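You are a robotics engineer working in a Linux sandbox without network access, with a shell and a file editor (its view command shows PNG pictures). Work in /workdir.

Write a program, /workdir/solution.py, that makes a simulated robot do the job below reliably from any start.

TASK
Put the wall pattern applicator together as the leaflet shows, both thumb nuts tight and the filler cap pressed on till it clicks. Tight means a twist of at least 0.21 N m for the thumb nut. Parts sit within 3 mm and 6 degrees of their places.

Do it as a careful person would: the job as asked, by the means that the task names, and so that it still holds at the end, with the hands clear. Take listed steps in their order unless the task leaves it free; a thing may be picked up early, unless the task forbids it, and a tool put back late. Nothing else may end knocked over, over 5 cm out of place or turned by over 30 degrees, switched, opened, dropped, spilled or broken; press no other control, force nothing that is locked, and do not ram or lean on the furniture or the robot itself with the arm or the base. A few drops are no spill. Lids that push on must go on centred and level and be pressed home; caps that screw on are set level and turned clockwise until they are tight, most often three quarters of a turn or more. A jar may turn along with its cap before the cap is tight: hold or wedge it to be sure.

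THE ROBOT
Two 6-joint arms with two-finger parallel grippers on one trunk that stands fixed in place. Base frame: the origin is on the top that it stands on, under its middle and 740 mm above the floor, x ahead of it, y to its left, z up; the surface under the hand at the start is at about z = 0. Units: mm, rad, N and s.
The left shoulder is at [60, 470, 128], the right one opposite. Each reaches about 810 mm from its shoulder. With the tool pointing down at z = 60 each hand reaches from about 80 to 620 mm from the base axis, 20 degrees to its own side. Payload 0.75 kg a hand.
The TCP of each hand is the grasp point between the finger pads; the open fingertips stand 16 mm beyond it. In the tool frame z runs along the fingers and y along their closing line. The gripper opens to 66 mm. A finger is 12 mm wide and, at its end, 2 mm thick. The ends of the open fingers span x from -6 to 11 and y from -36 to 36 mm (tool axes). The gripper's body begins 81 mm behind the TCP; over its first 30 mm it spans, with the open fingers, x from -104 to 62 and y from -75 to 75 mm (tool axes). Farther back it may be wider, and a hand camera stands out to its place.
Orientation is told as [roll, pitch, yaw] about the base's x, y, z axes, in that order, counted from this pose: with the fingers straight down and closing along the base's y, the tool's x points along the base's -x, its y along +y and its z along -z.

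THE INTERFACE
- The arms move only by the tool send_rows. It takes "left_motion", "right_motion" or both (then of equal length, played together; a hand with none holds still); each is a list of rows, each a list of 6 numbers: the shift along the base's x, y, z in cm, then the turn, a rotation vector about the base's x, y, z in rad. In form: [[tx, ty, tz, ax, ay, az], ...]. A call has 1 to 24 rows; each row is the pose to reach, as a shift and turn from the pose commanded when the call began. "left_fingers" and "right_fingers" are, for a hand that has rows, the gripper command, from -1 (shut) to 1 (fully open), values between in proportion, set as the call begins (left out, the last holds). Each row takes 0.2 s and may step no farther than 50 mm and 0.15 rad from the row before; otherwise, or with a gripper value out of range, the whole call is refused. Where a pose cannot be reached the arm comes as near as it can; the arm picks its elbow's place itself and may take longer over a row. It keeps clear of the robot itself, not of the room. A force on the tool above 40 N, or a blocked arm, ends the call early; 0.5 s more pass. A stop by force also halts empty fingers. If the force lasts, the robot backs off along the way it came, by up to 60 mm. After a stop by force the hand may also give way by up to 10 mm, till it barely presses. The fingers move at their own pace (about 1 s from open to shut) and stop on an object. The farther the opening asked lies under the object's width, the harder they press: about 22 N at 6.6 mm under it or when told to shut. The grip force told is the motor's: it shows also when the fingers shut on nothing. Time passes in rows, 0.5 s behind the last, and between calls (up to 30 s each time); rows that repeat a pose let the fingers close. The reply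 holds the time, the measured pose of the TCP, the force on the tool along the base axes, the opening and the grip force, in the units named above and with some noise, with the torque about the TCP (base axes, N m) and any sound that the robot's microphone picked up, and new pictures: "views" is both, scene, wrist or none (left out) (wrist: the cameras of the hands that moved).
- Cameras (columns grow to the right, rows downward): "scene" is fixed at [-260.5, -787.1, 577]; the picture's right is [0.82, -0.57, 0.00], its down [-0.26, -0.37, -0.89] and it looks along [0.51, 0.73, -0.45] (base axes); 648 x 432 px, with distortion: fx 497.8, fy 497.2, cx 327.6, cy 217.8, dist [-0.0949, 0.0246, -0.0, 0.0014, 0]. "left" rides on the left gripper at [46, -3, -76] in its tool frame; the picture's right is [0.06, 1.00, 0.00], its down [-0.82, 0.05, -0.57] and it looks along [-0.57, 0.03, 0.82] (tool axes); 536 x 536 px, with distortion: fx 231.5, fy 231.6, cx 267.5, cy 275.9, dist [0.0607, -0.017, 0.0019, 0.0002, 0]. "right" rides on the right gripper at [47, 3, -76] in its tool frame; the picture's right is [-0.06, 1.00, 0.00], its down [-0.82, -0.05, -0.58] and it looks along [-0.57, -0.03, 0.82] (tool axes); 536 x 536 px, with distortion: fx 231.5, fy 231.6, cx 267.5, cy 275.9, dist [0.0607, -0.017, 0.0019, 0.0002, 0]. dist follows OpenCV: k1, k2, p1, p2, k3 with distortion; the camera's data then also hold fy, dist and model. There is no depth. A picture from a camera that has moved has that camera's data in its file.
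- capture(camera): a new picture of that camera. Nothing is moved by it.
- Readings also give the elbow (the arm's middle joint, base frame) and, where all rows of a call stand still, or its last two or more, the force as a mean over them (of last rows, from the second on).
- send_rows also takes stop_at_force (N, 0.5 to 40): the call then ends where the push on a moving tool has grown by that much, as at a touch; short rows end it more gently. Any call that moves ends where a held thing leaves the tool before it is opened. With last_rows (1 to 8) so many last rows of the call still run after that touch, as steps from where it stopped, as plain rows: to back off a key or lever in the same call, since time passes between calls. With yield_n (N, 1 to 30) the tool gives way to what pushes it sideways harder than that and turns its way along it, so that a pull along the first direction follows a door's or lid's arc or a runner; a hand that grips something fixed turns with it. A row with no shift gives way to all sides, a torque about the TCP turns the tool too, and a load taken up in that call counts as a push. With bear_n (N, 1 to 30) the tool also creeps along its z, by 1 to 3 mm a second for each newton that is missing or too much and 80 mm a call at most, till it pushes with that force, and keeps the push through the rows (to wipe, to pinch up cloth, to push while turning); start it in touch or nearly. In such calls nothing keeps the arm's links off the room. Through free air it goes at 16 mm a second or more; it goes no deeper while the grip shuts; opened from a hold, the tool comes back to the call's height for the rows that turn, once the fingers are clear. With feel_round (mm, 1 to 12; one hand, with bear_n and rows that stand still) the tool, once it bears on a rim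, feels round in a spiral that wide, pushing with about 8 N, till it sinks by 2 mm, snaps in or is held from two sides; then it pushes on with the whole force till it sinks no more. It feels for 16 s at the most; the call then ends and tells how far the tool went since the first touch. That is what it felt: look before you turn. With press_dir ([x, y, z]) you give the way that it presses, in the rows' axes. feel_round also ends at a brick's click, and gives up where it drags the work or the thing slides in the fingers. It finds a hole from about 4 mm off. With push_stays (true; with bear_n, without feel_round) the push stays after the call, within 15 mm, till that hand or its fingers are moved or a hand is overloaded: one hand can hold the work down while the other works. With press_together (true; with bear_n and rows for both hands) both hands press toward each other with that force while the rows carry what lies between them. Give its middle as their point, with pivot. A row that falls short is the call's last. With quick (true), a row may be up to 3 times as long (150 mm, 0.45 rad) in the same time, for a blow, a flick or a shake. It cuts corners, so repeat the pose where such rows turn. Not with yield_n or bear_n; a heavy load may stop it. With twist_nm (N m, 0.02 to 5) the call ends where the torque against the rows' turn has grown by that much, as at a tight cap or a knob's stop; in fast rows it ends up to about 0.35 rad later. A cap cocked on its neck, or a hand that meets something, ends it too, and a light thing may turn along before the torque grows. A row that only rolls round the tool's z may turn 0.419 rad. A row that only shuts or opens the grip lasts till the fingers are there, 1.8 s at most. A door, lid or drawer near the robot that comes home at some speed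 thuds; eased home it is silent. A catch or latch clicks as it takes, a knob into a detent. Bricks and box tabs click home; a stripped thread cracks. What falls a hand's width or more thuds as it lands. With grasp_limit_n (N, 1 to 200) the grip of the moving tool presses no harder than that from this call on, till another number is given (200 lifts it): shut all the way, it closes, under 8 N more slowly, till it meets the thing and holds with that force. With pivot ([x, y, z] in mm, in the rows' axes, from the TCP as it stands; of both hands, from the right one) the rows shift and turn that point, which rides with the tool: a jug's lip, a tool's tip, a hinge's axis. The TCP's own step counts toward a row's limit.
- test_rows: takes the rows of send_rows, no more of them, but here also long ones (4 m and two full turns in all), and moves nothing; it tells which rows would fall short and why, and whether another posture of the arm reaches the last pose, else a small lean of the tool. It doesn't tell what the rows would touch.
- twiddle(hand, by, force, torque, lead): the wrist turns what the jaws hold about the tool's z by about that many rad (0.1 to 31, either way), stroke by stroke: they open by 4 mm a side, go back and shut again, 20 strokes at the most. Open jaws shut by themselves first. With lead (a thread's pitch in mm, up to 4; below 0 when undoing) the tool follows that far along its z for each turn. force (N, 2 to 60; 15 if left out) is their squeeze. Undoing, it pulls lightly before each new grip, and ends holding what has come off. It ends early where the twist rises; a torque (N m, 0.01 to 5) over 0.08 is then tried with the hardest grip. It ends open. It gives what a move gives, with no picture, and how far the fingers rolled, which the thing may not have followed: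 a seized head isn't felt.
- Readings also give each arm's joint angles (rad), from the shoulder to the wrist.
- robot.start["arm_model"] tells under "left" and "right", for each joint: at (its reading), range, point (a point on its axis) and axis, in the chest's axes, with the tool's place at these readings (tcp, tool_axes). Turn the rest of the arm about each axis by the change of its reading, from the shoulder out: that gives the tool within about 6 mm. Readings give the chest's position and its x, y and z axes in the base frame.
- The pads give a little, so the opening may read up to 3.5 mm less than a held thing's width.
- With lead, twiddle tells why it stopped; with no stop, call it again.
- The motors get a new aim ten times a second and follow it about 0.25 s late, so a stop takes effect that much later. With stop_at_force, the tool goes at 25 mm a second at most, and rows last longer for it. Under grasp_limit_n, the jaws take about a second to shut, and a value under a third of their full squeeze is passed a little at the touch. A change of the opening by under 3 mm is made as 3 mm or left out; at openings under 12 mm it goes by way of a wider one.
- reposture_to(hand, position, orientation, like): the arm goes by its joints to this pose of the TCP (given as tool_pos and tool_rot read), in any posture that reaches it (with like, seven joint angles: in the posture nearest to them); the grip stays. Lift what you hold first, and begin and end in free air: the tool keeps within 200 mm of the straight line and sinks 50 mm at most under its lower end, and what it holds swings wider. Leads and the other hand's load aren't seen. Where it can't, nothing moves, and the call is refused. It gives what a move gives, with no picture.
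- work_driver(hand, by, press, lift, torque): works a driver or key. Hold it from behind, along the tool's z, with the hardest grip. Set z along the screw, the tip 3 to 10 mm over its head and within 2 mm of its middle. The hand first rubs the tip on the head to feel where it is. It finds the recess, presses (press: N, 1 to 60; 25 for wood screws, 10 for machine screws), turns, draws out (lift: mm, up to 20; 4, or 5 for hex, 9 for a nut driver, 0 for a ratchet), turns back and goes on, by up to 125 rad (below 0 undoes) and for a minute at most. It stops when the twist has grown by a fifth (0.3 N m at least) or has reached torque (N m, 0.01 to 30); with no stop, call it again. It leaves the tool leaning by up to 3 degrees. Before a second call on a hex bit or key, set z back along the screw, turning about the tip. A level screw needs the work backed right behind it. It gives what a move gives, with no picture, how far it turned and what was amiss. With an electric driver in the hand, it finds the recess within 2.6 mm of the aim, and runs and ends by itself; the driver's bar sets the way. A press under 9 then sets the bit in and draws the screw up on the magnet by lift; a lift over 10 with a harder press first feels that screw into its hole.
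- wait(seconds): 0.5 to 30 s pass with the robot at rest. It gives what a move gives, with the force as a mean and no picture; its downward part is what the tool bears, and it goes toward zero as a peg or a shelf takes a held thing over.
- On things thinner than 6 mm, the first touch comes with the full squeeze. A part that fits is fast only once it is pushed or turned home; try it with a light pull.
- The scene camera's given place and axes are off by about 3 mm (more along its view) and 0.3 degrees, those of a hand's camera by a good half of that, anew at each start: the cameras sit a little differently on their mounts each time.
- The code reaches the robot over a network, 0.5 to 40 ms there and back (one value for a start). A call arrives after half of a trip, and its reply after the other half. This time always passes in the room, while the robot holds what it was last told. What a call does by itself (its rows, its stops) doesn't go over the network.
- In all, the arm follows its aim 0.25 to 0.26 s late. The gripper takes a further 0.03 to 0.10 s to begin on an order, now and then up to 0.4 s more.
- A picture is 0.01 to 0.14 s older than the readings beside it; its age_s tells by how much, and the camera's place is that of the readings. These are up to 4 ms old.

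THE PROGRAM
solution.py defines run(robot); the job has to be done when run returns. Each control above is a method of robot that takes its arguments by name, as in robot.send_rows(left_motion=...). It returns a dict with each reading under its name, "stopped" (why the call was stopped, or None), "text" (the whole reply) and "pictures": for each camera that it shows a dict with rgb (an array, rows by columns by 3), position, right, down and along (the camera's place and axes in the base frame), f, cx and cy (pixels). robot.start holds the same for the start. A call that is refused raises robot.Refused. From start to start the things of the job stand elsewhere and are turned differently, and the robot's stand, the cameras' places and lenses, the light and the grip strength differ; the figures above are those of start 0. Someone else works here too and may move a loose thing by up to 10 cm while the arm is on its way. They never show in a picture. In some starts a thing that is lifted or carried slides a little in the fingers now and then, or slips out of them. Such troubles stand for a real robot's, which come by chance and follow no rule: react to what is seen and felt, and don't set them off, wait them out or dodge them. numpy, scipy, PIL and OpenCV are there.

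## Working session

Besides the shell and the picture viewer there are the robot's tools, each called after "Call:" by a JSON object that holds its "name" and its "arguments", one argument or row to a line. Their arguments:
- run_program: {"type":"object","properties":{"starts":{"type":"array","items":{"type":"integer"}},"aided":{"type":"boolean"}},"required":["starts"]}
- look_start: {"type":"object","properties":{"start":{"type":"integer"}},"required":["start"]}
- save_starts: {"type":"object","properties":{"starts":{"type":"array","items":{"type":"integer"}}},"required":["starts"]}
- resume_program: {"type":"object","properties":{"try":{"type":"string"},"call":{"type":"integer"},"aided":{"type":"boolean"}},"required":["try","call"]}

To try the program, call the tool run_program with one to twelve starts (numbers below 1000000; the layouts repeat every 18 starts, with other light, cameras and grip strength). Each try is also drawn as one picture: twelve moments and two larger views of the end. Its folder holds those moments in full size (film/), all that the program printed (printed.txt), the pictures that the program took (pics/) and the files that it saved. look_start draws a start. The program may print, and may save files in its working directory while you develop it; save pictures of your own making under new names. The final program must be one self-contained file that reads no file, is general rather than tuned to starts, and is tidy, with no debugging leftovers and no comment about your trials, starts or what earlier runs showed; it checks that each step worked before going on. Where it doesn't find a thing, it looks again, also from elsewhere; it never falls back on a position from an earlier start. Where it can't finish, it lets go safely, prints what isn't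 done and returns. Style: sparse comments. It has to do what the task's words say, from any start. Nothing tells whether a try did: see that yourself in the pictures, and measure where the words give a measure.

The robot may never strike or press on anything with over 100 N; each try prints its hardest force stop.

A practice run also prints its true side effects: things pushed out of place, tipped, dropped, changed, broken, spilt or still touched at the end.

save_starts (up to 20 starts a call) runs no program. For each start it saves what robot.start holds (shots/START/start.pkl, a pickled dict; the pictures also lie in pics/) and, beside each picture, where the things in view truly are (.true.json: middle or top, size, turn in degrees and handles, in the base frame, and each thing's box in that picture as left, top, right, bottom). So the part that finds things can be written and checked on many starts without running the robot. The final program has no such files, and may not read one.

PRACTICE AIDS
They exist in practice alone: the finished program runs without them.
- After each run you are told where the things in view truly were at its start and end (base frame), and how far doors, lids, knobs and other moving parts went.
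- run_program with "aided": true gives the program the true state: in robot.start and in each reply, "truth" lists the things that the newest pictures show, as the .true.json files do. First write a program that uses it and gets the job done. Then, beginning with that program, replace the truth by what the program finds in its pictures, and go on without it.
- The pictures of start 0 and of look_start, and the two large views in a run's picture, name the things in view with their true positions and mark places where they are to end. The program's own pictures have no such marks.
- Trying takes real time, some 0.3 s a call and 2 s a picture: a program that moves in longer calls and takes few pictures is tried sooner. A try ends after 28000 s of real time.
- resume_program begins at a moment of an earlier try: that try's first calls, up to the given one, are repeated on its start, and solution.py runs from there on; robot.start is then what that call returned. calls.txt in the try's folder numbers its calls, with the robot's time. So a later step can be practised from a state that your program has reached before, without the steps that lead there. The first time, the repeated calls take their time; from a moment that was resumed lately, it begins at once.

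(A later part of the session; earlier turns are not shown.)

```bash
cd /workdir; cat p/0_base.py p/1_arm.py
```

```text
"""Assembles the wall pattern applicator with two arms and their wrist cameras.

Lengths are in mm, angles in rad, poses are 4x4 matrices in the base frame.
"""
import copy
import itertools
import math
import re
from collections import namedtuple
from contextlib import suppress
from functools import cached_property, lru_cache

import cv2
import numpy as np
from scipy.optimize import least_squares
from scipy.spatial import ConvexHull, KDTree
from scipy.spatial.transform import Rotation

X, Y, Z = np.eye(3)
DEG = math.pi / 180
norm = np.linalg.norm


class Trouble(Exception):
    """A step did not work out."""


# ---------------------------------------------------------------- poses

def shift(x=0.0, y=0.0, z=0.0):
    M = np.eye(4)
    M[:3, 3] = x, y, z
    return M


def turn(vector):
    M = np.eye(4)
    M[:3, :3] = cv2.Rodrigues(np.array(vector, float))[0]
    return M


def exp(d):
    M = turn(d[3:])
    M[:3, 3] = d[:3]
    return M


def log(M):
    return np.r_[M[:3, 3], Rotation.from_matrix(M[:3, :3]).as_rotvec()]


def inv(M):
    N = np.eye(4)
    N[:3, :3] = M[:3, :3].T
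    N[:3, 3] = -M[:3, 3] @ M[:3, :3]
    return N


def apply(M, points):
    return np.asarray(points, float) @ M[:3, :3].T + M[:3, 3]


def placed(M, point):
    """The orientation of M at another point."""
    N = M.copy()
    N[:3, 3] = point
    return N


def apart(A, B):
    """Distance and angle between two poses."""
    cos = (np.sum(A[:3, :3] * B[:3, :3]) - 1) / 2
    return norm(A[:3, 3] - B[:3, 3]), math.acos(min(1, max(-1, cos)))


DOWN = turn(math.pi * Y)


# ---------------------------------------------------------------- kinematics

SIDE = {"left": -1, "right": 1}
UPPER, FORE, HAND = math.hypot(59.5, 300), 300.0, 199.8
CRANK = math.atan2(59.5, 300)
LOW = np.array([-3.0, -1.75, 0.33, -2.9, 0.25, -2.97])
HIGH = np.array([3.0, 1.2, 3.03, 2.9, 2.15, 2.97])
STIFFNESS = np.array([43, 265, 190, 78, 37, 10.4])  # N m per rad


def shoulder(side):
    return np.array([60.0, -470.0 * SIDE[side], 128.0])


def forward(side, q):
    s = SIDE[side]
    return (shift(*shoulder(side)) @ turn(s * q[0] * Z) @ turn(q[1] * Y) @ shift(59.5, 0, 300)
            @ turn(q[2] * Y) @ shift(z=FORE) @ turn(s * q[3] * Z) @ turn(q[4] * Y)
            @ turn(s * q[5] * Z) @ shift(z=HAND))


def inverse(side, M):
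    s = SIDE[side]
    x, y, z = M[:3, 3] - HAND * M[:3, 2] - shoulder(side)
    cos = (x * x + y * y + z * z - UPPER ** 2 - FORE ** 2) / (2 * UPPER * FORE)
    if abs(cos) > 1:
        return None
    bend, waist = math.acos(cos), math.atan2(y, x)
    lift = math.atan2(math.hypot(x, y), z) - math.atan2(FORE * math.sin(bend), UPPER + FORE * cos)
    ca, sa, cb, sb = math.cos(waist), math.sin(waist), math.cos(lift + bend), math.sin(lift + bend)
    W = np.array([[ca * cb, sa * cb, -sb], [-sa, ca, 0], [ca * sb, sa * sb, cb]]) @ M[:3, :3]
    return np.array([s * waist, lift - CRANK, bend + CRANK, s * math.atan2(W[1, 2], W[0, 2]),
                     math.acos(min(1, max(-1, W[2, 2]))), s * math.atan2(W[2, 1], -W[2, 0])])


def levers(q):
    """How far the upper arm, the forearm and the hand each reach out."""
    pitch = q[1] + q[2]
    return np.array([UPPER * math.sin(q[1] + CRANK), FORE * math.sin(pitch),
                     HAND * (math.sin(pitch) * math.cos(q[4]) + math.cos(pitch) * math.cos(q[3]) * math.sin(q[4]))])


def sound(side, q):
    """Whether the elbow is still bent and the forearm keeps off the trunk."""
    foot, way = shoulder(side)[:2], np.array([math.cos(q[0]), SIDE[side] * math.sin(q[0])])
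    return q[2] > 0.45 and norm(foot + min(-foot @ way, levers(q)[:2].sum()) * way) > 62


def ordinary(side, q):
    """Whether the hand hangs low and the joints keep away from where the robot would pick another posture."""
    tool = forward(side, q)
    return sound(side, q) and tool[2, 2] < -0.45 and tool[2, 3] < 420 and levers(q)[:2].sum() > 90


def sag(q):
    """How far each joint's aim has to lead it to bear the arm's weight."""
    upper, fore, hand = levers(q)
    return -1e-5 * np.array([0, 6.4 * upper + 2.9 * fore + 1.1 * hand, 3.6 * fore + 1.7 * hand, 0, 3.3 * hand, 0])


def friction(q):
    """Half of each joint's dead band; it grows with the load on the joint."""
    upper, fore, _ = levers(q)
    return 1e-3 * np.array([5.2, 1.5 + 0.023 * max(upper + fore, 150), 1.3 + 0.026 * max(fore, 120), 2.5, 2.0, 3.0])


# ---------------------------------------------------------------- one arm

HOP = [(9, 2), (16, 6), (16, 6), (11, 3), (7, 0), (3, 0), (1, 0), (0, 0), (0, 0), (0, 0)]


def way_out(tool):
    """The most upward direction that runs along the pads; beside an arm's foot, back along the fingers."""
    if min(norm((tool[:3, 3] - shoulder(side))[:2]) for side in SIDE) < 148:
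        return -tool[:3, 2]
    way = Z - tool[2, 1] * tool[:3, 1] - 0.01 * tool[:3, 2]
    return way / norm(way)


class Arm:
    """Moves one arm by its true, calibrated tool pose, making up for the joints' friction."""

    def __init__(self, robot, side):
        self.robot, self.side, self.clicked = robot, side, False
        self.read(robot.start)
        self.command = placed(DOWN, forward(side, self.q + sag(self.q))[:3, 3])
        self.checks = 2  # how many moves have borne out the commanded pose
        self.fix = np.zeros(15)  # joint offsets, base shift, flange error
        self.sightings = []
        self.mount = inv(self.reading) @ camera_pose(robot.start["pictures"][side])
        self.load = self.hold = None  # the part in the fingers and how it was taken
        self.held = self.origin = None  # its pose in the tool's axes and where it came from
        self.parked = False

    def read(self, reply):
        side = self.side
        M = shift(*reply[side + "_tool_pos"])
        M[:3, :3] = Rotation.from_euler("xyz", reply[side + "_tool_rot"]).as_matrix()
        self.reading = M @ DOWN
        self.q = np.delete(reply[side + "_joint angles"], 2)
        finer = inverse(side, self.reading)
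        if finer is not None and np.abs(finer - self.q).max() < 0.01:
            self.q = finer
        self.width = reply[side + "_gripper_width"]
        self.force = np.array(reply[side + "_contact_force"])
        self.stopped, self.text = reply["stopped"], reply["text"]
        if heard := re.search("heard:.*(snap|click|pop)", self.text):
            self.clicked = heard[1] != "pop"

    def tool(self, q=None, fix=None):
        q = self.q if q is None else q
        fix = self.fix if fix is None else fix
        return shift(*fix[6:9]) @ forward(self.side, q + fix[:6]) @ exp(fix[9:])

    def solve(self, M, slack=0.0):
        """Joint readings that put the tool at M, or None."""
        q = inverse(self.side, shift(*-self.fix[6:9]) @ M @ inv(exp(self.fix[9:])))
        if q is None:
            return None
        q -= self.fix[:6]
        return q if (q > LOW - slack).all() and (q < HIGH + slack).all() else None

    def reaches(self, M, slack=0.0):
        q = self.solve(M, slack)
        return q is not None and sound(self.side, q)

    def aim(self):
        aim = inverse(self.side, self.command)
        return self.q + sag(self.q) if aim is None else aim

    def send(self, poses, opening=None, **options):
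        start, self.command = self.command, poses[-1]
        options[self.side + "_motion"] = [[float(v) for v in (*(M - start)[:3, 3] / 10, *log(M @ inv(start))[3:])]
                                          for M in poses]
        if opening is not None:
            options[self.side + "_fingers"] = float(np.clip(opening / 33 - 1, -1, 1))
        try:
            self.read(self.robot.send_rows(**options))
        except self.robot.Refused as refusal:
            self.command = start
            raise Trouble(str(refusal)) from None
        short = self.stopped or "out of reach" in self.text
        if short or "feel_round" in options:
            self.rebase()
        if self.load:
            self.load.pose = self.load.last = self.tool() @ self.held
            if self.width < self.hold.width - 5 or "left the tool" in str(self.stopped):
                self.load.known, self.load = False, None
                raise Trouble("it slipped out of the fingers")
        if short and "feel_round" not in options:
            raise Trouble(self.stopped or "the arm fell short")

    def rebase(self):
        """Takes note that the robot now holds the arm where it is."""
        self.command, self.checks = forward(self.side, self.q + sag(self.q)), 1

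    def play(self, aims, **options):
        """Sends the joints' aims as rows, with more rows between those that lie too far apart."""
        last, poses = self.aim(), []
        for aim in aims:
            distance, angle = apart(poses[-1] if poses else self.command, forward(self.side, aim))
            n = 1 + int(max(distance / 46, angle / 0.138))
            poses += [forward(self.side, last + (aim - last) * (k + 1) / n) for k in range(n)]
            last = aim
        for k in range(0, len(poses), 24):
            self.send(poses[k:k + 24], **options)

    def relax(self, **options):
        self.play([self.q + sag(self.q)], **options)

    def follow(self, path, **options):
        """Runs through joint vectors, one a row, each joint's aim leading it by its friction."""
        start = mark = self.q
        way, aims = np.zeros(6), []
        lead = np.clip(self.aim() - start - sag(start), -friction(start), friction(start))
        for q in path:
            moving = np.abs(q - mark) > 2e-4
            way = np.where(moving, np.sign(q - mark), way)
            mark = np.where(moving, q, mark)
            lead = np.where(moving, way * friction(q), lead)
            aims.append(q + sag(q) + lead)
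        self.play(aims, **options)
        slid = (way * (self.q - start) > 3e-4) | (np.abs(np.array(path) - start).max(0) > 0.02)
        self.checks += slid.sum() / 6
        self.command = forward(self.side, aims[-1] + slid * (self.q - path[-1]) / min(max(self.checks, 1), 6))

    def paced(self, way, step):
        """Samples way(0..1) into rows of at most step mm that ease out at the end."""
        ts = np.linspace(0, 1, 13)
        poses = [self.tool(way(t)) for t in ts]
        gaps = [apart(a, b) for a, b in zip(poses, poses[1:])]
        run = np.r_[0, np.cumsum([max(d / step, a / 0.1) + 1e-9 for d, a in gaps])]
        ease = min(0.7, run[-1] / 2)
        marks = np.linspace(0, run[-1] - ease, math.ceil(run[-1] - ease) + 1)[1:]
        return [way(t) for t in np.interp([*marks, run[-1] - 0.3 * ease, run[-1], run[-1]], run, ts)]

    def straight(self, start, goal, step=30):
        twist = log(goal @ inv(start))[3:]
        slack = np.max([np.full(6, 0.06), LOW - self.q, self.q - HIGH], 0) + 0.01

        def way(t):
            q = self.solve(placed(turn(t * twist) @ start, (1 - t) * start[:3, 3] + t * goal[:3, 3]), slack)
            if q is None:
                raise Trouble("out of reach")
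            return q
        return self.paced(way, step)

    def line(self, goal, step=30, **options):
        self.follow(self.straight(self.tool(), goal, step), **options)

    def arc(self, start, goal):
        return self.paced(lambda t: start + t * (goal - start), 36)

    def swing(self, q, **options):
        self.follow(self.arc(self.q, q), **options)

    def step(self, shifts, twist=(0, 0, 0), **options):
        """Rows as plain shifts of the commanded pose."""
        turned = placed(turn(twist) @ self.command, self.command[:3, 3])
        self.send([shift(*move) @ turned for move in shifts], **options)

    def slide(self, move, **options):
        n = min(20, 1 + int(norm(move) / 2.5))
        self.step([move * min(1, (k + 1) / n) for k in range(n + 2)], **options)

    def meets(self, way=Z):
        """Whether something pushes the tool that way by more than the joints' friction."""
        return self.force @ way > 18

    def lower(self, distance):
        """Goes down in short steps and stops at a resistance."""
        n = math.ceil(distance / 3.5)
        for _ in range(n):
            if not self.meets():
                self.slide(-distance / n * Z)

    def align(self, goal, at=(0, 0, 0), within=0.5, angle=0.02, tries=6):
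        """Corrects the pose by hops that always end the same way, which leaves the joints' friction the same."""
        side = turn(heading(self, goal[:3, 3]) * Z)[:3, 1]
        for k in range(tries):
            tool = self.tool()
            twist = log(goal @ inv(tool))[3:]
            miss = apply(goal, at) - apply(tool, at)
            if k and norm(miss * [1, 1, 0.3]) < within + 0.08 * k and (norm(twist) < angle or k > 3):
                break
            twist *= norm(twist) > 0.8 * angle and k in (1, 3)
            move = (0.7 if k > 1 else 1) * miss - np.cross(twist, tool[:3, :3] @ at) + 3 * (k == 0) * Z
            self.step([move + up * Z + aside * side for up, aside in HOP], twist)
            if self.meets():
                raise Trouble("something is in the way")
        return apply(self.tool(), at) - apply(goal, at)

    def withdraw(self, distance, way=None):
        tool = self.tool()
        goal = shift(*distance * (way_out(tool) if way is None else way)) @ tool
        self.line(tool @ shift(z=-distance) if self.solve(goal, 0.07) is None else goal, 12)

    def roll(self, angle, pace, **options):
        """Turns about the tool's axis, clockwise as seen from the wrist for a positive angle."""
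        n = max(1, math.ceil(abs(angle) / pace))
        self.send([self.command @ turn(angle * (k + 1) / n * Z) for k in range(n)], **options)

    def tighten(self, torque):
        """Twists what the fingers hold clockwise; tells whether it took that torque. The fingers end open."""
        self.read(self.robot.twiddle(hand=self.side, by=1.2, force=60, torque=torque, lead=1.0))
        self.rebase()
        return "rose to the torque" in self.text

    def spring(self, at, force):
        """The change of the joints' aims that makes this point of the tool push with that force."""
        point = apply(self.tool(), at)
        return np.array([(apply(self.tool(self.q + 1e-4 * e), at) - point) @ force * 10 for e in np.eye(6)]) / STIFFNESS

    def grip(self, opening, **options):
        self.send([self.command], opening, **options)

    def look(self):
        return View(self, self.robot.capture(camera=self.side)["pictures"][self.side])
```

```bash
cd /workdir; cat p/4_calib.py p/7_job.py
```

```text
# ---------------------------------------------------------------- calibration

def heading(arm, point):
    x, y, _ = point - shoulder(arm.side)
    return math.atan2(y, x)


def outward(azimuth, tilt=0.0, lean=0.0, spin=0.0):
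    """Tool orientation that points down, tilted away along the azimuth."""
    return turn(azimuth * Z) @ turn(-tilt * Y) @ turn(lean * X) @ turn(spin * Z) @ DOWN


def around_shoulder(arm, azimuth, radius, z, tilt=0):
    a = SIDE[arm.side] * azimuth * DEG
    x, y, _ = shoulder(arm.side)
    return placed(outward(a, tilt * DEG), (x + radius * math.cos(a), y + radius * math.sin(a), z))


def viewpoint(arm, point, distance, tilt=0, lean=0, spin=0):
    """Joints that show the point above the fingertips, tilting farther as the reach needs it."""
    for more in range(0, 65, 5):
        R = outward(heading(arm, point), (tilt + more) * DEG, lean * DEG, spin * DEG)
        q = arm.solve(placed(R, point - R[:3, :3] @ (arm.mount[:3, 3] + distance * np.array([-0.15, 0, 0.99]))))
        if q is not None and q[2] > 0.65:
            return q
    return None


def find_mount(arm, views):
    """Finds how the camera sits on the hand from the fingers' outline."""
    blend = copy.copy(views[0])
    blend.rgb = np.mean([view.rgb for view in views], 0)
    guesses = [blend.pose @ shift(*offset) @ blend.back @ blend.tool
               for offset in itertools.product((-4, -2, 0, 2, 4), (-4, -2, 0, 2, 4), (-3, 3))]
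    found = best_fit(finger_shape(blend.width), guesses, [blend], [2, 2, 2, 0.002, 0.002, 0.002],
                     reaches=(6, 5, 3, 2), blinds=None, axes=blend.pose)
    if found.score > 0.5:
        arm.mount = inv(found.pose) @ blend.pose


def frame_outline(views):
    """Rough middle and turn (but for quarter turns) of the green frame."""
    x, y = np.meshgrid(np.arange(0, 800, 4.0), np.arange(-600, 600, 4.0))
    grid = np.stack([x, y, np.full_like(x, TOP - 10)], -1)
    votes, seen = 0, 0
    for view in views:
        pixels = view.pixels(grid)
        free = view.sample(view.free, pixels)
        votes, seen = votes + free * view.tints_at(pixels)[..., TINTS["green"]], seen + free
    mask = cv2.morphologyEx((votes > 0.45 * seen).astype(np.uint8), cv2.MORPH_OPEN, np.ones((7, 7)))
    n, labels, stats, _ = cv2.connectedComponentsWithStats(mask)
    if n < 2 or stats[1:, 4].max() < 1200:
        return None
    middle, _, angle = cv2.minAreaRect(grid[labels == 1 + stats[1:, 4].argmax()][:, :2].astype(np.float32))
    return shift(*middle) @ turn(angle * DEG * Z)


def sight_frame(view, guesses, wide):
    """Fits the frame in one picture and keeps the result to calibrate that arm."""
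    if wide:
        tips = [(0, 0, 0), (0.05, 0, 0), (-0.05, 0, 0), (0, 0.05, 0), (0, -0.05, 0)]
        eye = shift(*view.eye)
        guesses = [eye @ turn(tip) @ inv(eye) @ M @ turn(a * Z)
                   for M in guesses for tip in tips for a in np.arange(-0.09, 0.1, 0.03)]
        guesses = [placed(M, (*view.ground(view.pixels(M[:3, 3]), 0)[0, :2], 0)) for M in guesses]
    guesses = search(FRAME, guesses, [view], 44 if wide else 14, 2, 4 if wide else 1)
    M = best_fit(FRAME, guesses, [view], [15] * 3 + [0.06] * 3, reaches=(8, 6, 4, 3, 2)).pose
    found = fit(FRAME, M, [view], [15] * 3 + [0.06] * 3, (2, 1.5), axes=M)
    if found.score < 0.65 or found.count < 150:
        return None
    lever = inv(found.pose) @ view.pose
    carry = np.block([[np.eye(3), np.cross(np.eye(3), lever[:3, 3])], [np.zeros((3, 3)), np.eye(3)]])
    spread = np.linalg.inv(found.information) + carry @ np.diag([0.25 ** 2] * 3 + [6e-4 ** 2] * 3) @ carry.T
    view.arm.sightings.append((view.q, lever, np.linalg.cholesky(np.linalg.inv(spread)).T))
    return found.pose


def calibrate(arms, frame):
    """Fits each arm's errors and the frame's pose to all sightings; returns that pose."""
    doubt = np.r_[[0.05] * 6, [4] * 3, [0.6] * 3, [0.003] * 3]

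    def pose(x):
        return shift(*x[:2]) @ turn(x[2] * Z)

    def misfit(x):
        out = []
        for arm, fix in zip(arms, x[3:].reshape(2, -1)):
            out.append(fix / doubt)
            for q, lever, weight in arm.sightings:
                out.append(weight @ log(lever @ inv(arm.tool(q, fix) @ arm.mount) @ pose(x)))
        return np.concatenate(out)

    start = np.r_[frame[:2, 3], math.atan2(frame[1, 0], frame[0, 0]), arms[0].fix, arms[1].fix]
    x = least_squares(misfit, start, loss="soft_l1", f_scale=3, x_scale=np.r_[5, 5, 0.02, doubt, doubt],
                      ftol=1e-3, max_nfev=15).x
    arms[0].fix, arms[1].fix = x[3:].reshape(2, -1)
    return pose(x)


# ---------------------------------------------------------------- the job

STEPS = [*((BLOCK, shift(x, s * RAIL, 44)) for s in (1, -1) for x in (52, 0, -52)),
         (SPONGE, shift(0, 0, 60.5)), (PATTERN, shift(-52, 0, 60.5)), (SCOOP, shift(52, 0, 60.5)),
         (WIPER, shift(SLOT, 0, 40.5)),
         *((BAR, shift(0, s * RAIL, 70)) for s in (1, -1)),
         *((NUT, shift(STUD, s * RAIL, 80)) for s in (1, -1)),
         (CAP, shift(*NECK, TOP))]
SURVEY = [(-15, 260, 0), (35, 200, 0), (85, 240, 0), (88, 410, 0), (60, 400, 0), (52, 480, 25), (30, 480, 25),
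          (25, 400, 0), (5, 440, 25)]
FRAME_VIEWS = [(330, 10, 0, 0), (250, 15, -18, -50), (240, 0, 10, -100), (260, 35, 0, -20),
               (250, 15, 18, 50), (240, 0, -10, 100), (240, 20, 0, 150)]
SEARCH_VIEWS = [(320, 0, 0, 0), (280, 10, -15, -70), (280, 10, 15, 70),
                (270, 20, 0, 20), (250, 0, -20, -120), (250, 0, 20, 120)]
Move = namedtuple("Move", "cost arm hold end")


def rest_pose(arm):
    return around_shoulder(arm, -25, 210, 300)


class Job:
    def __init__(self, robot):
        self.arms = [Arm(robot, side) for side in SIDE]
        self.parts = [Part(kind) for kind, _ in STEPS] + [Part(STAND)]
        self.frame, self.clutter, self.goal = None, [], (None, None)
        self.decoys = {}  # for each tint, where other things have it
        self.letdowns = []  # where a kind of part seemed to be and was not
        self.snags = []  # the arms' goals when something went wrong
        self.daring = 0  # by how many mm the hand may now come closer to other things

    def known(self, *but):
        return [part for part in self.parts if part.known and part not in but]

    def holder(self, part):
        """The thing that the part may stand in."""
        return self.parts[-1] if part.kind is WIPER else None

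    def work(self, *but):
        parts = [(part.shape, part.pose) for part in self.known(*but)]
        return [(FRAME, self.frame), (SURROUNDINGS, self.frame), *parts]

    def things(self, *but):
        return ROBOT + self.work(*but) + [(shape, np.eye(4)) for shape in self.clutter]

    def blinds(self, *but):
        """The solids that may hide something: the frame and the known parts, but for those named."""
        things = [(part.shape, part.pose) for part in self.known(*but)] + [(FRAME, self.frame)] * (FRAME not in but)
        return [solid for shape, M in things for solid in moved(shape.solids, M)]

    # ---- getting to know the place

    def survey(self, arm):
        views = []
        for azimuth, radius, tilt in SURVEY:
            arm.swing(arm.solve(around_shoulder(arm, azimuth, radius, 300, tilt)), opening=66)
            views.append(arm.look())
        arm.swing(arm.solve(rest_pose(arm)))
        return views

    def prepare(self):
        for arm in self.arms:
            arm.swing(arm.solve(rest_pose(arm)), opening=66)
        survey, closer = [], []
        for arm in self.arms:
            survey += self.survey(arm)
            find_mount(arm, survey[-len(SURVEY):])
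        for view in survey:
            view.update()
        rough = frame_outline(survey)
        if rough is None:
            raise Trouble("the frame is not to be seen")
        guesses = [rough @ turn(k * math.pi / 2 * Z) @ shift(-26) for k in range(4)]
        for arm in self.arms:
            for distance, tilt, lean, spin in FRAME_VIEWS:
                q = viewpoint(arm, rough[:3, 3] + TOP * Z, distance, tilt, lean, spin)
                if q is not None:
                    arm.swing(q)
                    closer.append(arm.look())
                    seen = sight_frame(closer[-1], guesses, len(arm.sightings) < 3)
                    if seen is not None:
                        self.frame = calibrate(self.arms, seen if self.frame is None else self.frame)
                        guesses = [self.frame]
            arm.swing(arm.solve(rest_pose(arm)))
            arm.parked = True
            if len(arm.sightings) < 3:
                raise Trouble("the frame is not recognised")
        for view in survey:
            view.update()
            if view.shows(apply(self.frame, FRAME.points)).mean() > 0.5:
                sight_frame(view, guesses, False)
        self.frame = calibrate(self.arms, self.frame)
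        for view in survey + closer:
            view.update()
        self.take_stock(Overview(survey + closer))

    def take_stock(self, overview):
        for kind in SPONGE, PATTERN, SCOOP, STAND, WIPER, BAR, CAP, NUT, BLOCK:
            parts = [part for part in self.parts if part.kind is kind]
            self.assign(parts, self.proposals(parts, overview, kind.lifts), 0.62)
        self.clutter = overview.clutter(self.things())
        elsewhere = ~overview.covered(self.work(), 0, 3)
        self.decoys = {tint: overview.cells[(overview.layer(tint, 14) > 0.4) & elsewhere] for tint in TINTS}

    def proposals(self, parts, overview, lifts, berths=()):
        """Poses, each with its merit, in which the overview may show these parts of one kind."""
        kind, stand = parts[0].kind, self.holder(parts[0])
        blinds = self.blinds(*(part for part in self.parts if not part.seated))
        found = candidates(kind, len(parts), overview, lifts, self.things(), blinds)
        if kind is STAND:
            full = candidates(FULL_STAND, 1, overview, lifts, self.things(), blinds)
            found += [(merit + 0.25, pose) for merit, pose in full]
        if stand and stand.known and (parts[0].last is None or apart(parts[0].last, stand.pose)[0] < 150):
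            berths = [*berths, stand.pose @ shift(z=5.5) @ kind.rests[0]]
            blinds += moved(stand.shape.solids, stand.pose)
        berthed = [recognise(kind, [M], overview.views, blinds) for M in berths]
        return found + [(score + 0.15, pose) for score, pose in berthed]

    def assign(self, missing, found, least):
        """Gives the missing parts the likeliest poses that no known part explains."""
        for merit, pose in sorted(found, key=lambda pair: -pair[0]):
            if missing and merit > least:
                part = missing[0]
                if not any(map(Part(part.kind, pose).meets, self.known(self.holder(part)))):
                    part.pose, part.known, missing = pose, True, missing[1:]
                    part.last = pose if part.last is None else part.last
                    trace_log("found", part.kind.name, merit, part.middle, pose[2, :3], truth_near(part.middle))
                    for shape in self.clutter:
                        shape.cloud = shape.cloud[norm(shape.cloud - part.middle, axis=1) > part.shape.radius + 12]

    def spot(self, part, overview, least):
        """Picks out a lost part, in a pose in which it could lie and where nothing like it was before."""
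        kind, work, found = part.kind, self.work(self.holder(part)), []
        seats = [self.frame @ seat for other, seat in STEPS
                 if other is kind and part.last is not None and apart(self.frame @ seat, part.last)[0] < 100]
        for merit, pose in self.proposals([part], overview, {*kind.lifts, 10, 24, 45, 60, 80}, seats):
            trial = Part(kind, pose)
            borne = trial.could_rest(work) or any(apart(seat, pose)[0] < 8 for seat in seats)
            decoy = norm(self.decoys[kind.patch.tint] - trial.middle[:2], axis=1).min(initial=np.inf) < 8
            letdowns = sum(other is kind and apart(M, pose)[0] < 20 for other, M in self.letdowns)
            found.append((merit - 0.35 * (not borne) - 0.2 * decoy - 0.1 * letdowns, pose))
        self.assign([part], found, least)

    def seek(self, part):
        """Looks for a part round where it last was, then all over the table."""
        views = []
        if part.last is not None:
            point = part.last[:3, 3] * [1, 1, 0]
            arm = min(self.arms, key=lambda arm: norm(point - shoulder(arm.side)))
            for angles in np.roll(SEARCH_VIEWS, 3 * (len(self.snags) // 2), 0):
                q = viewpoint(arm, point, *angles)
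                if len(views) < 3 and q is not None and room(arm.tool(q), 66, self.things()) > 20:
                    with suppress(Trouble):
                        self.travel(arm, arm.tool(q), opening=66)
                        views.append(arm.look())
            if views:
                self.spot(part, Overview(views, point[:2], (240, 240)), 0.68)
        if not part.known:
            for arm in self.arms:
                self.park(arm)
            views += [view for arm in self.arms for view in self.survey(arm)]
            self.spot(part, Overview(views), 0.55 - 0.03 * self.daring)
        if not part.known:
            raise Trouble("it is nowhere to be seen")

    # ---- moving about

    def aloft(self, arm, tool, height):
        """Poses within reach above this one, with hand and load at that height; the nearest first."""
        points = [*finger_corners(arm.width), PALM_CORNERS]
        if arm.load:
            points.append(apply(arm.held, arm.load.shape.cloud))
        M = shift(z=max(0, height - apply(tool, np.concatenate(points))[:, 2].min())) @ tool
        azimuth = heading(arm, tool[:3, 3])
        shifts = [shift(*turn((azimuth + a * DEG) * Z)[:3, 0] * back) for back in (10, 20, 35, 60, 90, 130)
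                  for a in (180, 0, 120, -120)]
        return itertools.islice((S @ M for S in (np.eye(4), *shifts) if arm.reaches(S @ M, 0.05)), 8)

    def gap(self, arm, tool, things):
        """How far the hand and its load stay from the things, up to 15 mm."""
        least = min(15, room(tool, arm.width, things))
        if arm.load:
            points = apply(tool @ arm.held, arm.load.shape.cloud[::5])
            least = min(least, *(clearance(shape.solids, apply(inv(M), points))
                                 for shape, M in things if shape is not GUARD))
        return least

    def route(self, arm, goal):
        """Joint vectors that lead straight to a near goal, or else up, across and down to it."""
        things = self.things(arm.load) + [(OTHER_HAND, other.tool()) for other in self.arms if other is not arm]
        start, dice = arm.tool(), np.random.default_rng(len(self.snags))

        def clear(path, *ends):
            least = min(self.gap(arm, M, things) for M in ends)
            return all(self.gap(arm, arm.tool(q), things) > min(least, 0.7 * least) - 0.5 - self.daring for q in path)

        def straight(a, b):
            try:
                path = arm.straight(a, b)
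            except Trouble:
                return None
            return path if clear(arm.straight(a, b, 12), a, b) else None

        distance, angle = apart(start, goal)
        if distance < 110 and angle < 0.6 and not arm.load and (direct := straight(start, goal)):
            return direct
        for height in 108, 150, 210, 280:
            rise = next((path for up in self.aloft(arm, start, height) if (path := straight(start, up))), None)
            over = next((over for over in self.aloft(arm, goal, height) if straight(over, goal)), None)
            if rise is None or over is None:
                continue
            first, last = rise[-1], arm.solve(over, 0.07)
            vias = first + dice.random((40, 6)) * (last - first)
            vias[:, :3] += dice.normal([0, -0.2, 0.1], 0.2, (40, 3))
            vias = sorted((via for via in vias.clip(LOW, HIGH) if ordinary(arm.side, via)),
                          key=lambda via: norm(via - first) + norm(via - last))
            for via in None, *vias:
                across = arm.arc(first, last) if via is None else arm.arc(first, via)[:-2] + arm.arc(via, last)
                lowest = min(arm.tool(q)[2, 3] for q in across)
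                if lowest > min(arm.tool(first)[2, 3], over[2, 3]) - 20 and clear(across, arm.tool(first), over):
                    return rise[:-2] + across[:-1] + arm.straight(over, goal)
        raise Trouble("there is no clear way")

    def park(self, arm):
        if not arm.parked:
            arm.follow(self.route(arm, rest_pose(arm)))
            arm.parked = True

    def travel(self, arm, goal, **options):
        for other in self.arms:
            if other is not arm and not other.load:
                self.park(other)
        path = self.route(arm, goal)
        arm.parked = False
        arm.follow(path, **options)

    # ---- planning

    def effort(self, arm, tool):
        """The arm's strain at this pose, and more where something like it went wrong before."""
        cost = strain(arm, tool)
        near = [M for other, M in self.snags if other is arm and cost is not None and apart(tool, M)[0] < 40]
        return cost and cost + sum(1.0 * (apart(tool, M)[1] < 0.15) + 0.6 * (abs(tool[:3, 1] @ M[:3, 1]) > 0.95)
                                   for M in near)

    def moves(self, choice, ends):
        """Every way of either arm to use one of these holds at one of these poses, easiest first."""
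        tools = [(hold, end, end @ hold.pose) for hold in choice for end in ends]
        found = [Move(cost + hold.cost, arm, hold, end) for hold, end, tool in tools if workable(tool)
                 for arm in self.arms if (cost := self.effort(arm, tool)) is not None]
        return sorted(found, key=lambda move: move.cost)

    def roomy(self, part, move, seated=False):
        tool, things = move.end @ move.hold.pose, self.things(part)
        if seated:
            return passable(shift(z=part.kind.loose) @ tool, move.hold.width + 3, things, 0, 0.5)
        return passable(tool, move.hold.width + 8, things, table_under(part, move.end), 1 - self.daring)

    def takes(self, part):
        """The moves that could pick the part up; an arm that is already there keeps its way."""
        found = []
        for move in self.moves(part.kind.holds, [part.pose]):
            distance, angle = apart(move.arm.tool(), part.pose @ move.hold.pose)
            found.append(move._replace(cost=move.cost + min(0.5, distance / 1000 + angle)))
        return sorted(found, key=lambda move: move.cost)

    def straight_in(self, part, takes, puts, limit):
        """The easiest move that both picks the part up and seats it, or None."""
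        take = {(move.arm, id(move.hold)): move for move in takes}
        pairs = [(take[put.arm, id(put.hold)], put) for put in puts if (put.arm, id(put.hold)) in take]
        blocked = set()
        for first, put in sorted(pairs, key=lambda pair: pair[0].cost + pair[1].cost):
            if first.cost + put.cost - put.hold.cost < limit and id(put.hold) not in blocked:
                if not self.roomy(part, first):
                    blocked.add(id(put.hold))
                elif self.roomy(part, put, True):
                    return put
        return None

    def some(self, part, moves, count, seated=False):
        return list(itertools.islice((move for move in moves if self.roomy(part, move, seated)), count))

    def places(self, part, rest):
        """Places and turns for the part, lying so, on free table well within both arms' reach."""
        doubtful = [(kind.shape, M) for kind, M in self.letdowns]
        cloud = np.concatenate([apply(M, shape.cloud) for shape, M in self.things(part) + doubtful])
        taken, outline = KDTree(cloud[cloud[:, 2] < 120, :2]), apply(rest, part.shape.cloud[::3])
        grid, spots, found = itertools.product(range(80, 460, 20), range(-340, 341, 20)), [], []
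        for spot in sorted(grid, key=lambda spot: math.dist(spot, (190, 0))):
            if len(spots) < 16 and math.hypot(*spot) > 145 and all(math.dist(spot, other) > 35 for other in spots):
                turned = (shift(*spot) @ turn(yaw * DEG * Z) for yaw in range(0, 360, 30))
                free = [M for M in turned if taken.query(apply(M, outline)[:, :2])[0].min() > 20]
                spots += [spot] * bool(free)
                found += free
        return found

    def relay(self, part, takes, puts):
        """The move to a free place from which the part is easier to seat, turning it upright on the way."""
        def usable(hold, M):
            tool = M @ hold.pose
            return workable(tool) and room(tool, hold.width + 8, [], table_under(part, M)) > 1

        def landed(move):
            return min((landing @ twin for twin in part.kind.twins), key=lambda M: round((M @ move.hold.pose)[2, 2], 3))

        for rest, landing in part.kind.landings:
            level = rest[2, 2]
            if level < part.pose[2, 2] - 0.5:
                break
            firsts = self.some(part, (move for move in takes if usable(move.hold, landed(move))), 10)
            if not firsts:
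                continue
            firsts = [move._replace(end=landed(move)) for move in firsts]
            seconds = [move._replace(end=rest) for move in self.some(part, puts, 6, True)] if level > 0.5 else [
                Move(hold.cost, arm, hold, rest) for hold in part.kind.holds if usable(hold, rest)
                and any(usable(hold, M) for other, M in part.kind.landings if other[2, 2] > level + 0.5)
                for arm in self.arms][:12]
            options = []
            for place in self.places(part, rest):
                both = [[move._replace(cost=move.cost + cost, end=place @ move.end) for move in moves
                         if (cost := self.effort(move.arm, place @ move.end @ move.hold.pose)) is not None]
                        for moves in (firsts, seconds)]
                if all(both):
                    options.append([min(moves, key=lambda move: move.cost) for moves in both])
            for pair in sorted(options, key=lambda pair: pair[0].cost + pair[1].cost):
                if all(self.roomy(part, move) and room(move.end @ move.hold.pose, 66, ROBOT, -np.inf) > 25
                       for move in pair):
                    return pair[0]
        return None

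    def meeting(self, part, takes, puts):
        """The moves of the two arms that pass the wiper from one to the other."""
        takes, puts, options = self.some(part, takes, 8), self.some(part, puts, None, True), []
        pairs = [(take.cost + put.cost - min(gap, 45) / 15, take, put) for take in takes for put in puts
                 if take.arm is not put.arm
                 and (gap := room(take.hold.pose, 66, [(OTHER_HAND, put.hold.pose)], -np.inf)) > 20]
        for x, y, yaw, roll in itertools.product((220, 300), (-100, 0, 100), range(0, 360, 20), (-45, 45)):
            pose, known = shift(x, y, 190) @ turn(yaw * DEG * Z) @ turn(roll * DEG * Y), {}
            for cost, *pair in pairs:
                for move in pair:
                    if id(move) not in known:
                        known[id(move)] = self.effort(move.arm, pose @ move.hold.pose)
                costs = [known[id(move)] for move in pair]
                if None not in costs:
                    options.append((cost + sum(costs) + 2 * max(costs), pose, *pair))
        for _, pose, take, put in sorted(options, key=lambda option: option[0]):
            if all(room(pose @ move.hold.pose @ shift(z=-back), 66, self.things(part)) > 30
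                   for move in (take, put) for back in (0, 90)):
                return take._replace(end=pose), put
        return None, None

    def plan(self, part, puts, relays):
        """The next move with the part, and the move that seats it if that can follow without setting it down."""
        takes = self.takes(part)
        easy = [move for move in takes if relays or move.cost - move.hold.cost < 3]
        move = put = self.straight_in(part, easy, puts, 5.5)
        if move is None and part.kind is not WIPER and relays < 5:
            move = self.relay(part, takes, puts)
        if move is None:
            move = put = self.straight_in(part, takes, puts, 12)
        if move is None and part.kind is WIPER:
            return self.meeting(part, takes, puts)
        return move, put

    def overlook(self, part):
        """An arm and a pose of its tool from which to have a closer look at the part."""
        tools = [(arm, placed(outward(heading(arm, part.middle), tilt * DEG), part.middle + 15 * Z))
                 for arm in self.arms for tilt in (-30, 0, 25, 50)]
        tools = [(cost + 3 * (room(tool, 66, ROBOT, -np.inf) < 5), arm, tool) for arm, tool in tools
                 if (cost := self.effort(arm, tool)) is not None]
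        if not tools:
            self.doubt(part)
            raise Trouble("it is out of reach")
        return min(tools, key=lambda option: option[0])[1:]
```

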